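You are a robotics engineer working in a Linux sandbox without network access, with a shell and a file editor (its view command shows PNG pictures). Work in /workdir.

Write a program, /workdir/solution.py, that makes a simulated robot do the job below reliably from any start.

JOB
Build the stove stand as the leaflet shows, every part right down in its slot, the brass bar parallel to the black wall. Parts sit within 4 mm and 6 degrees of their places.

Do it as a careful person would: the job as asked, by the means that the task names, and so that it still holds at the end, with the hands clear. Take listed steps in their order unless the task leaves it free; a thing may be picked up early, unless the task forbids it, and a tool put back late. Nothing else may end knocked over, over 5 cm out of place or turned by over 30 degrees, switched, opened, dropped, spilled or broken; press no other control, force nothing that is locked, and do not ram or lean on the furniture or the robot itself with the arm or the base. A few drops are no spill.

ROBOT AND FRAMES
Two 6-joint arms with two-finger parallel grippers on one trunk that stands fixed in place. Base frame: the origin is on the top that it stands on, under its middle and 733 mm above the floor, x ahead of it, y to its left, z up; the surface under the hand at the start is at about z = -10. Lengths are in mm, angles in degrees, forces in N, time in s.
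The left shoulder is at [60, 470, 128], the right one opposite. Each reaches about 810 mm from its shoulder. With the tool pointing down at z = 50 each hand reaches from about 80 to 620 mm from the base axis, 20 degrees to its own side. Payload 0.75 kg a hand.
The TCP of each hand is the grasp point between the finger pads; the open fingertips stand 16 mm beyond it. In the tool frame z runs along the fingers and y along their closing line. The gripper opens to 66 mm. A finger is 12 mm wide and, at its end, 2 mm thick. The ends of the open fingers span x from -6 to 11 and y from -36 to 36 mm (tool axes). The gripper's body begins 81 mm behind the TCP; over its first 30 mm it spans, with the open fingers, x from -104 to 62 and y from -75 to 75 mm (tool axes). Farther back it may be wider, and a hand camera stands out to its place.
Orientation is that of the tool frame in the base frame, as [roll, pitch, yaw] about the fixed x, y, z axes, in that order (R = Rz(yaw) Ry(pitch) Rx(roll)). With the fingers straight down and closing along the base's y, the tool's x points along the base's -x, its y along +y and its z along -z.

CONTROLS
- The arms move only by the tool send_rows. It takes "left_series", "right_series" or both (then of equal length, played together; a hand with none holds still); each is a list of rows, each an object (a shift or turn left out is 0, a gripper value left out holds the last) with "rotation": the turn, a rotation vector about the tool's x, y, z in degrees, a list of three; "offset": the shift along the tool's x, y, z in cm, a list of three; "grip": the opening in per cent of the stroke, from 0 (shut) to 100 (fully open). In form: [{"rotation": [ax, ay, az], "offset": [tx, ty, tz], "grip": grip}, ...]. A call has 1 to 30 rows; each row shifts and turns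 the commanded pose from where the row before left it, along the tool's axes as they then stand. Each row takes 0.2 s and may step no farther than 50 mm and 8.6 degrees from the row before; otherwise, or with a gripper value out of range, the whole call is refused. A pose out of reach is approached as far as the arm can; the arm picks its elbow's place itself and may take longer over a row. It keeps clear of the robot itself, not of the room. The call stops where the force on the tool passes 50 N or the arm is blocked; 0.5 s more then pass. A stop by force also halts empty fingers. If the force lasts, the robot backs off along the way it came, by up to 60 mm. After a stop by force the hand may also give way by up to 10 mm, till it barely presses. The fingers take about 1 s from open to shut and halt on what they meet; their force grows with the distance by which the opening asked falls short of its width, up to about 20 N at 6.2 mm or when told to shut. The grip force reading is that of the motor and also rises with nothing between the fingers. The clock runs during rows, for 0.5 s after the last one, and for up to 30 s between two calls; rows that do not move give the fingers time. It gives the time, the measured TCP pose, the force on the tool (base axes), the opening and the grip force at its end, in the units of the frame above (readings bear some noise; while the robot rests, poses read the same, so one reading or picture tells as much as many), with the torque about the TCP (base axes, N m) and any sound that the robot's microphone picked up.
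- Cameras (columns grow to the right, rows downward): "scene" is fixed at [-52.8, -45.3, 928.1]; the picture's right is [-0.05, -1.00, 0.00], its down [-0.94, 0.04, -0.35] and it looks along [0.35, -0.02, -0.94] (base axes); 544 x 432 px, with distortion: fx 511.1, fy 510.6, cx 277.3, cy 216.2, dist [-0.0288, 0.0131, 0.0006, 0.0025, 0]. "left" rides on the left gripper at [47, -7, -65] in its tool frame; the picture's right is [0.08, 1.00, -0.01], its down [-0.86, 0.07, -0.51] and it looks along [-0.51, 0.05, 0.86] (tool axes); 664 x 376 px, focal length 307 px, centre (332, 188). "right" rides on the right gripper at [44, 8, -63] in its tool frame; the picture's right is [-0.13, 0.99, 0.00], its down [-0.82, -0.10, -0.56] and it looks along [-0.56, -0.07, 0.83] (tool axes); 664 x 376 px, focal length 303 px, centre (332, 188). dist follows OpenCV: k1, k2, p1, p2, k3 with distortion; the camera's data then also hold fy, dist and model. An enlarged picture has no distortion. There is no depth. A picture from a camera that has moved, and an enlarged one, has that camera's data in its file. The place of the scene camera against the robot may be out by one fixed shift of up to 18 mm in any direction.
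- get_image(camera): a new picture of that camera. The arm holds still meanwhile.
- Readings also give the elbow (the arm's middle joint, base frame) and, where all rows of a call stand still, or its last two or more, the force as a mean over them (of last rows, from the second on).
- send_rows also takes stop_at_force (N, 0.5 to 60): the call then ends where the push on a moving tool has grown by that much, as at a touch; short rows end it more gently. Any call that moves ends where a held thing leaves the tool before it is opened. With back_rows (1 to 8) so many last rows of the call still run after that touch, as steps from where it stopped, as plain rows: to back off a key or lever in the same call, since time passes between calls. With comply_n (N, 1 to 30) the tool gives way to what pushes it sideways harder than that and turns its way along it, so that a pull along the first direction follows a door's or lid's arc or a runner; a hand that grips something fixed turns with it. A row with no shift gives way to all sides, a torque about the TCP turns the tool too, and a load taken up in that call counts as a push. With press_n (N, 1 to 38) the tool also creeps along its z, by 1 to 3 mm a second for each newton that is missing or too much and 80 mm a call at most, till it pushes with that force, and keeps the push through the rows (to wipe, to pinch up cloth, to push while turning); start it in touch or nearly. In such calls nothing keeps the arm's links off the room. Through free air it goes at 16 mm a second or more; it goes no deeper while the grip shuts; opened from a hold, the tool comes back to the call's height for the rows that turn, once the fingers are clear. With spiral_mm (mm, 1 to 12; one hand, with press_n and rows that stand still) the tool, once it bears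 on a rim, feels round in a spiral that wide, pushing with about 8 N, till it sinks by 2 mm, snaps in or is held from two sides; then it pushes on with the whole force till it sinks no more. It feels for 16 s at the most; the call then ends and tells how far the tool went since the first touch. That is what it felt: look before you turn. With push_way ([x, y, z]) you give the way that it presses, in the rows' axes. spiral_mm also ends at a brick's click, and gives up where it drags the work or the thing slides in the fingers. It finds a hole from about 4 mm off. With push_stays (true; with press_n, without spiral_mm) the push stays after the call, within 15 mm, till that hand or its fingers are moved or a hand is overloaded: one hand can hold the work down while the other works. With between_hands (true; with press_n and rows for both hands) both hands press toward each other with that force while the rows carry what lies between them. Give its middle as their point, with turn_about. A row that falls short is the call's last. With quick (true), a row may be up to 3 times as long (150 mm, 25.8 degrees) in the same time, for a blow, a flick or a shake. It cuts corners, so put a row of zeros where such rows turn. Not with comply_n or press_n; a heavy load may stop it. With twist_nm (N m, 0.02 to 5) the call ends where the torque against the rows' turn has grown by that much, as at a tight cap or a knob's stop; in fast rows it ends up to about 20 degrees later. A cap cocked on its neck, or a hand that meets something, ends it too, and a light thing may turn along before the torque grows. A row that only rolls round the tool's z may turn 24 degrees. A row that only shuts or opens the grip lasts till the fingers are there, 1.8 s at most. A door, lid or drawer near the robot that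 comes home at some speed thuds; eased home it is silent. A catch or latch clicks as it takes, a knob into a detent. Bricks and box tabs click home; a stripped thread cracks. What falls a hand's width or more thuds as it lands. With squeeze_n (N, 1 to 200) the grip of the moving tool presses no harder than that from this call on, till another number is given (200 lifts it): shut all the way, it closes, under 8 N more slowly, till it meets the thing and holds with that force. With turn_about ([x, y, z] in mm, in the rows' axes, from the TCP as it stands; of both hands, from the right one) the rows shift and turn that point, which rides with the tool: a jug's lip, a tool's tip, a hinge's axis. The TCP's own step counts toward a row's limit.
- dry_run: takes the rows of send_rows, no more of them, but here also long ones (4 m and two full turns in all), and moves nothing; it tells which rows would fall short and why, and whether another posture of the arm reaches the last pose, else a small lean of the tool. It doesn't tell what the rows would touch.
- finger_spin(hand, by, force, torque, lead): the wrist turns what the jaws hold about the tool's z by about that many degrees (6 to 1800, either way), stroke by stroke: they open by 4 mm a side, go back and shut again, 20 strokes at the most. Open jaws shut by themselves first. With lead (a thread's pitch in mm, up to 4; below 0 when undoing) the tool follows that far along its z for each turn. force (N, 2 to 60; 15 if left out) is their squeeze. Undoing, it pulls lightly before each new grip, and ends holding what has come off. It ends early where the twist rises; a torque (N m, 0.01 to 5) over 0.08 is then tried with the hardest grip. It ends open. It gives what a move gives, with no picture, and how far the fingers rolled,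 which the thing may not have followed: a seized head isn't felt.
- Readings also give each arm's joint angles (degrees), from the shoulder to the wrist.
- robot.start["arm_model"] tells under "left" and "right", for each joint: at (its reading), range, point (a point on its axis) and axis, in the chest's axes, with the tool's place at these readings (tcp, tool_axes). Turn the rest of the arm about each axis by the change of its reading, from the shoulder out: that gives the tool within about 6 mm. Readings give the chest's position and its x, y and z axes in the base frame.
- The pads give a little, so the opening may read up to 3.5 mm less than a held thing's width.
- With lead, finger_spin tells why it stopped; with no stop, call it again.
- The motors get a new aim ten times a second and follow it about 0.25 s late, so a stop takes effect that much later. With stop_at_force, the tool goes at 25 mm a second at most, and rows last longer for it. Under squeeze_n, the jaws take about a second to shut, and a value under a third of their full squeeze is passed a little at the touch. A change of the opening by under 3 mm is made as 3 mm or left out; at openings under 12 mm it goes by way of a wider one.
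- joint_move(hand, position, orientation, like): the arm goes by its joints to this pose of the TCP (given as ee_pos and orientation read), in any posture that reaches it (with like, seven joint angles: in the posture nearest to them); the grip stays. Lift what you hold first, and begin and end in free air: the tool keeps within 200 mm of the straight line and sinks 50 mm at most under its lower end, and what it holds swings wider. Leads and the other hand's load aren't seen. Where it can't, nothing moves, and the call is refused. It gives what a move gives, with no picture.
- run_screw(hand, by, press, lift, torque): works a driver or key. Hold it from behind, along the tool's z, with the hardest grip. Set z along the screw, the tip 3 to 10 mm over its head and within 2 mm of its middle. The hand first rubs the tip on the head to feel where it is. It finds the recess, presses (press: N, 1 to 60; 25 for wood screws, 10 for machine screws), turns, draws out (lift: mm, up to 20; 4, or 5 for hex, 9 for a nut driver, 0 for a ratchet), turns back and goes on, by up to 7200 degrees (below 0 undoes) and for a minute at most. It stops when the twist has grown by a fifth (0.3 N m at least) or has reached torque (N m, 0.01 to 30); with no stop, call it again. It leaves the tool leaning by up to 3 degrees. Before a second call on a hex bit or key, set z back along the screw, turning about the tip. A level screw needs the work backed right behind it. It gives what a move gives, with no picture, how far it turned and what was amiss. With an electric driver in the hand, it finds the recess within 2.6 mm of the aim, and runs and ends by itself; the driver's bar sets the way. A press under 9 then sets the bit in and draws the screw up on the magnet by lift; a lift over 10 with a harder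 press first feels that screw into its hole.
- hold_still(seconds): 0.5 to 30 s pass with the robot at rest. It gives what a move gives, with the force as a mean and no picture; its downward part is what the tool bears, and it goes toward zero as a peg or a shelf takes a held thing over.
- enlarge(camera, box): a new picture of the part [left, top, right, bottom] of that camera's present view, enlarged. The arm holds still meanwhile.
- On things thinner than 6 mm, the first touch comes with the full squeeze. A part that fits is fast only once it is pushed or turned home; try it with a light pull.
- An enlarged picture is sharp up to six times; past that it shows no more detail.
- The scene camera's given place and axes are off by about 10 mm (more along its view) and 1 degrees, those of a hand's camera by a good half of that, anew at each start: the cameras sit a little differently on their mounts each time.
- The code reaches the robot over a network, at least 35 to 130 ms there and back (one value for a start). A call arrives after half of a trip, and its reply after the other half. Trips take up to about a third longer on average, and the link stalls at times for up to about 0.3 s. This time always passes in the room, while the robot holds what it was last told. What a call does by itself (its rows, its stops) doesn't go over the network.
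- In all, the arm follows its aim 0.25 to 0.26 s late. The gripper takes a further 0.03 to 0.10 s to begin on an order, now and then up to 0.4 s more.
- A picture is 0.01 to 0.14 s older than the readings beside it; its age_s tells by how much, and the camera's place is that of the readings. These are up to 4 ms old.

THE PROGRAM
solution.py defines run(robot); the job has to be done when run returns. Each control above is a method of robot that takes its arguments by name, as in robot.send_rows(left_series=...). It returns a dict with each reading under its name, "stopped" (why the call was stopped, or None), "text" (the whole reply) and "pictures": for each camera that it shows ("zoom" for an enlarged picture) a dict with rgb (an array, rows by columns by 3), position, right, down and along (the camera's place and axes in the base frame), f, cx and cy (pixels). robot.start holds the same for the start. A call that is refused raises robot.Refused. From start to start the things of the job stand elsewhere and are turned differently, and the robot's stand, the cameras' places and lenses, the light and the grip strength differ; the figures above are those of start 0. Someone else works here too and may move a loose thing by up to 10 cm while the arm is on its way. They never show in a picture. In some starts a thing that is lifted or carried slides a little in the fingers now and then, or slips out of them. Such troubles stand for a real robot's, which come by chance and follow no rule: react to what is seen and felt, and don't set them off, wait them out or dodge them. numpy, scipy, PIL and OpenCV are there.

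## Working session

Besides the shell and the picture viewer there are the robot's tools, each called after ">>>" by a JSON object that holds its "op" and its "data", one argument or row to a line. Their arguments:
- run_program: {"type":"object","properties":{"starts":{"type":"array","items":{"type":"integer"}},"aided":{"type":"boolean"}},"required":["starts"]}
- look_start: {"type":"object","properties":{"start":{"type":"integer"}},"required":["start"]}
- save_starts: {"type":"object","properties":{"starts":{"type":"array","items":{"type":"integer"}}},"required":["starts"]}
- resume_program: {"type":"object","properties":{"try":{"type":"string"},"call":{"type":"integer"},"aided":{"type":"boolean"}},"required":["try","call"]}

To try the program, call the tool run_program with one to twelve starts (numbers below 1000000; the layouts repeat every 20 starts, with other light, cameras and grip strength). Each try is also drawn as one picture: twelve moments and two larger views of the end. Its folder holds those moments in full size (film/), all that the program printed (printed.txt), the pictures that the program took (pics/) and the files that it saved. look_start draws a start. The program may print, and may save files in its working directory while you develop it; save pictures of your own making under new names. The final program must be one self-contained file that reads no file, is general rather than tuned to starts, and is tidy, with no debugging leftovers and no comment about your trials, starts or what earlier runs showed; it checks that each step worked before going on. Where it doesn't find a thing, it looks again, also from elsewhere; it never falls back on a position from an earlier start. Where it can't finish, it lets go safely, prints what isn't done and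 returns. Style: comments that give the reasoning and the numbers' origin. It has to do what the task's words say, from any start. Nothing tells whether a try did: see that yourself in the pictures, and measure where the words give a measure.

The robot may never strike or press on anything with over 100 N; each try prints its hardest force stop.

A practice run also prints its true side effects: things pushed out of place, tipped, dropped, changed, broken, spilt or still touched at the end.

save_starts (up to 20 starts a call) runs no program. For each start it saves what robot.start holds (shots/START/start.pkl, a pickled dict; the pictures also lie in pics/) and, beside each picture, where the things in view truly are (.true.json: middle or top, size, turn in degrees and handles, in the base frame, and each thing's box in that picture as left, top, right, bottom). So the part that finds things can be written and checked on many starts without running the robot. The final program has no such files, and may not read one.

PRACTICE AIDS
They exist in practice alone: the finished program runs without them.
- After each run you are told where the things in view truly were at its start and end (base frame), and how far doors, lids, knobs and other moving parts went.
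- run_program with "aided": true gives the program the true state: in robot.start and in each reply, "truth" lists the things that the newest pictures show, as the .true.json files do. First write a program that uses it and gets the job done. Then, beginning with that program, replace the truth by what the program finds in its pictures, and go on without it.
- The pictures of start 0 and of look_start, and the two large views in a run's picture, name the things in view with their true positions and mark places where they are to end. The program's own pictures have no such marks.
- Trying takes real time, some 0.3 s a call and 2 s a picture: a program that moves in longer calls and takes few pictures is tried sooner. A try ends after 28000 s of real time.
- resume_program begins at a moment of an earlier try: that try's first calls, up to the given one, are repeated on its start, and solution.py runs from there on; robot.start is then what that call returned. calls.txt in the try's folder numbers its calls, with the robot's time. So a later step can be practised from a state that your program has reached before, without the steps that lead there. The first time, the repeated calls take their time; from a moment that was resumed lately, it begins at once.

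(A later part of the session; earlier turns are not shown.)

```bash
cd /workdir && python3 - <<'E'
import glob, itertools, cv2, numpy as np
for d in ['runs/040_start191','runs/041_start199','runs/041_start211']:
    k=[l.split()[3] for l in open(d+'/calls.txt')]
    g=[len(list(v)) for n,v in itertools.groupby(k) if n=='enlarge']
    pics=sorted(glob.glob(d+'/pics/*_zoom.png')); i=0; sel=[]
    for n in g:
        if n==2: sel.append(pics[i+1])
        i+=n
    sel=sel[8:]
    ims=[cv2.resize(cv2.imread(p),(200,114),interpolation=cv2.INTER_AREA) for p in sel]
    while len(ims)%8: ims.append(ims[0]*0)
    cv2.imwrite('/tmp/seq%s.png'%d[-3:],np.vstack([np.hstack(ims[j:j+8]) for j in range(0,len(ims),8)]))
E
```

```text
(no output)
```

View /tmp/seq191.png

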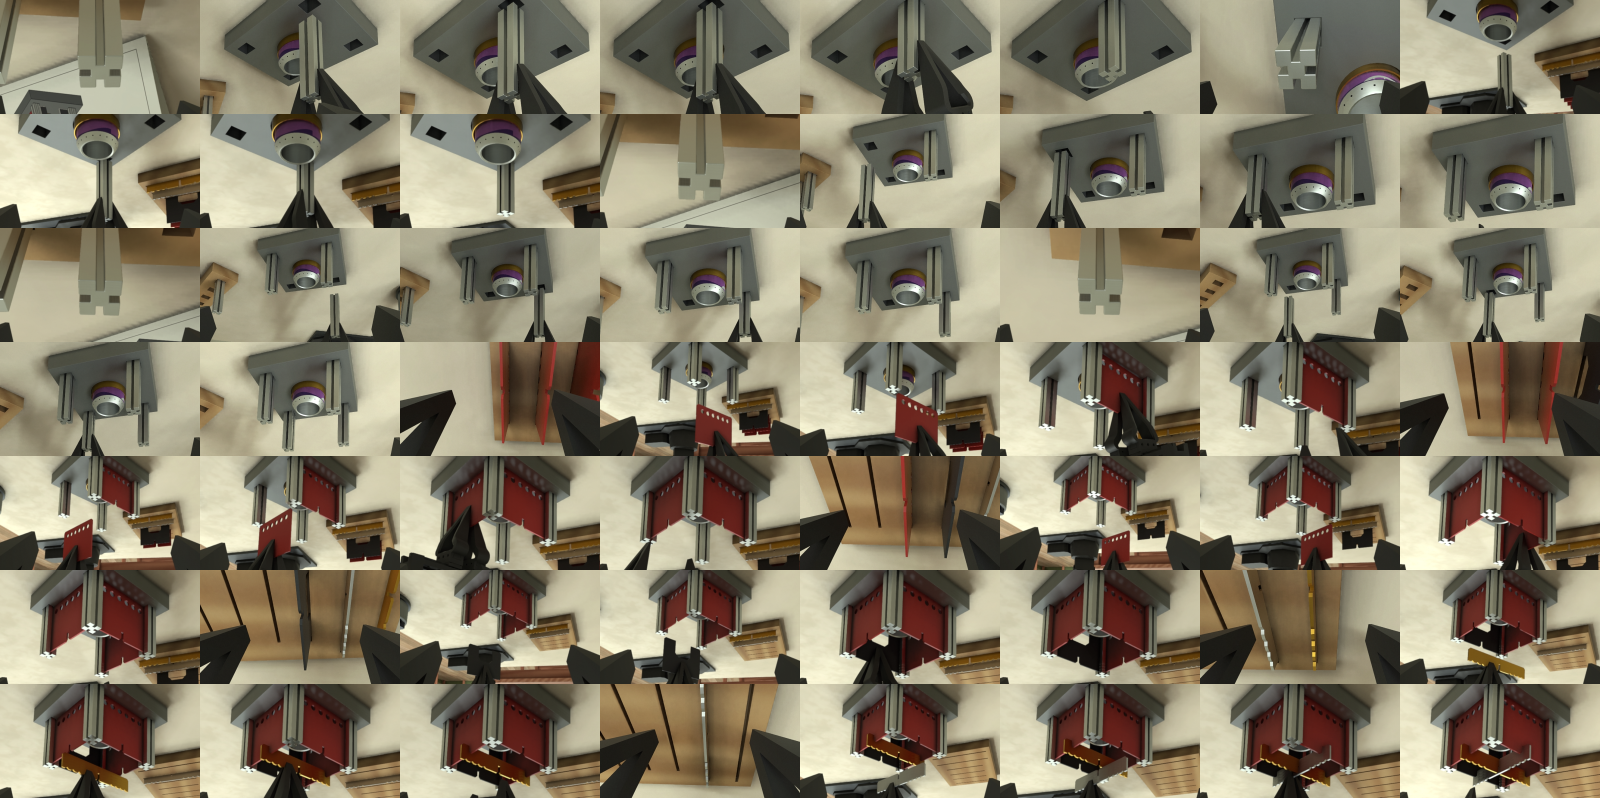

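View /tmp/seq199.png

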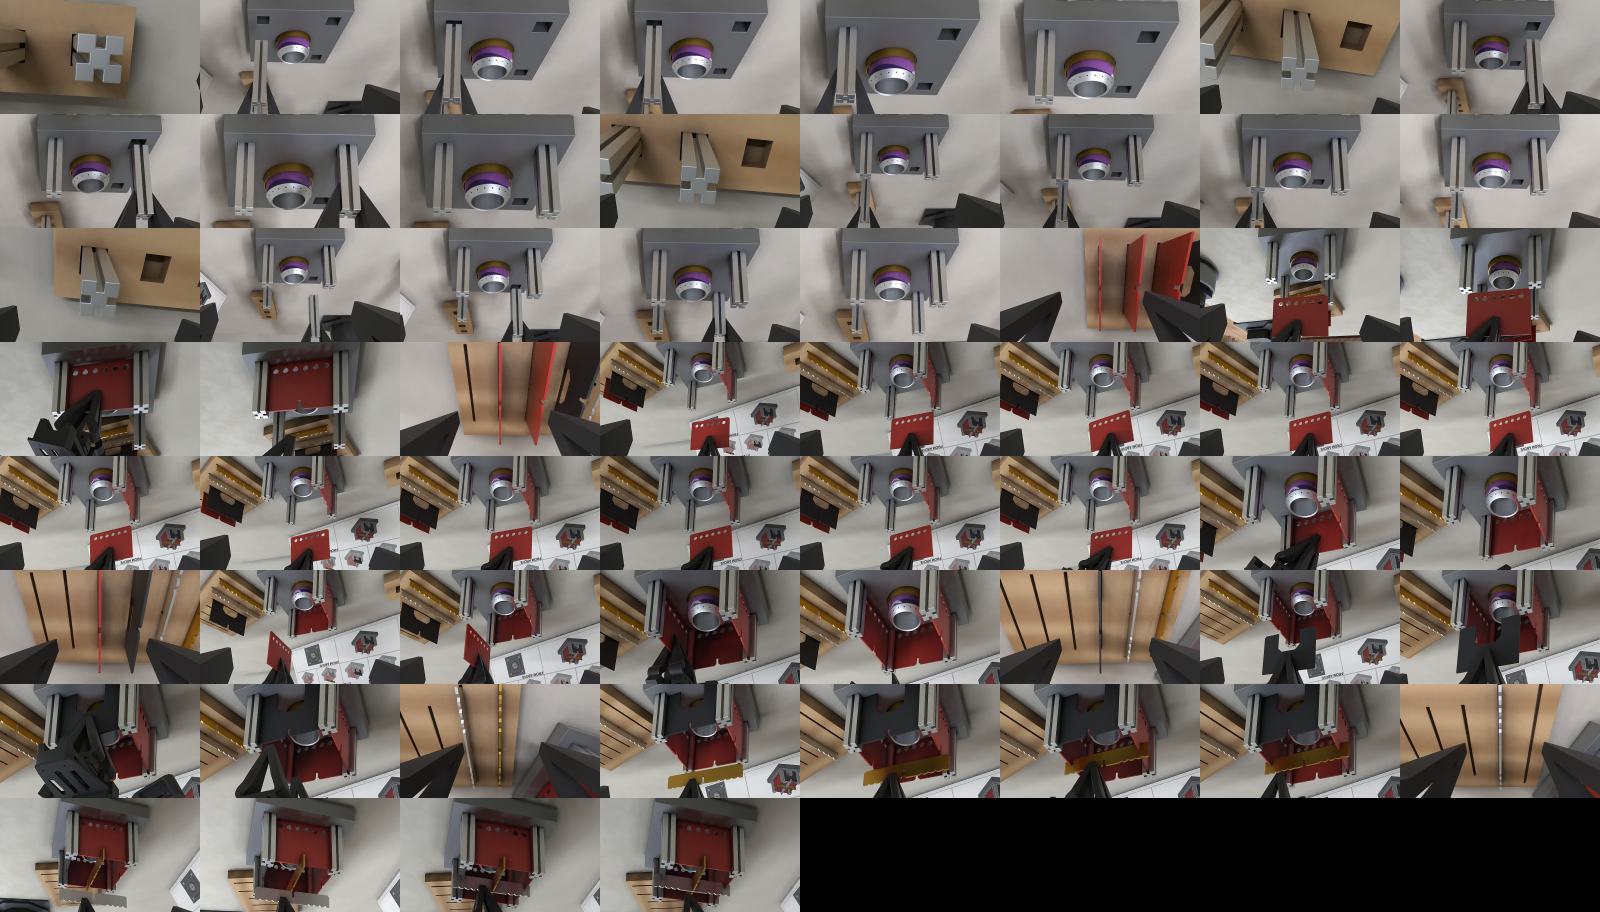

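View /tmp/seq211.png

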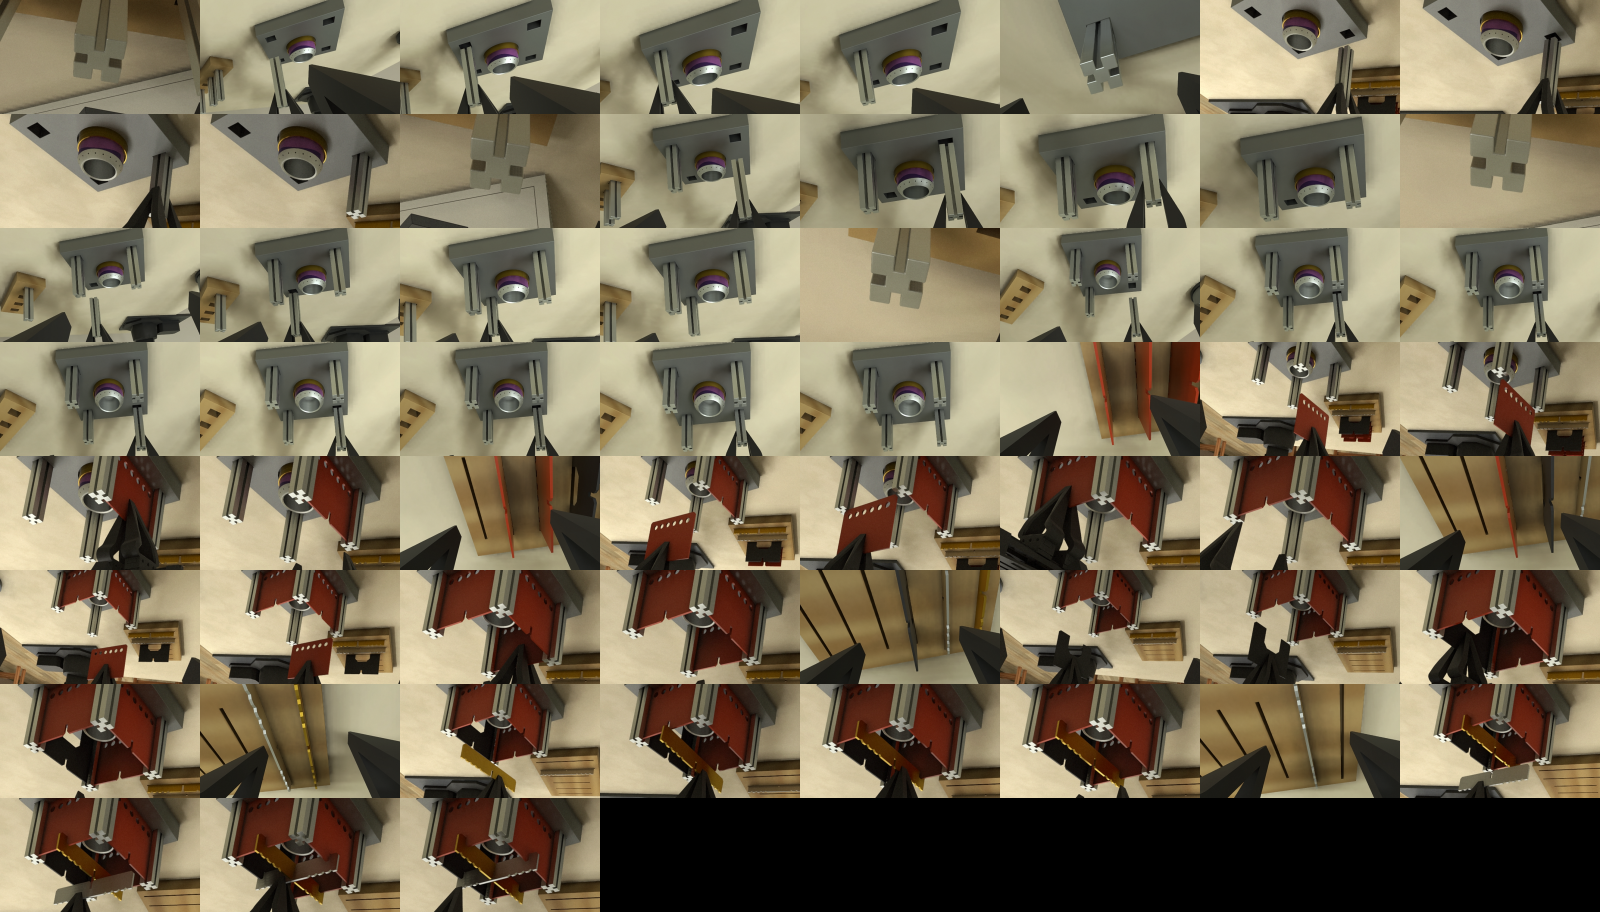

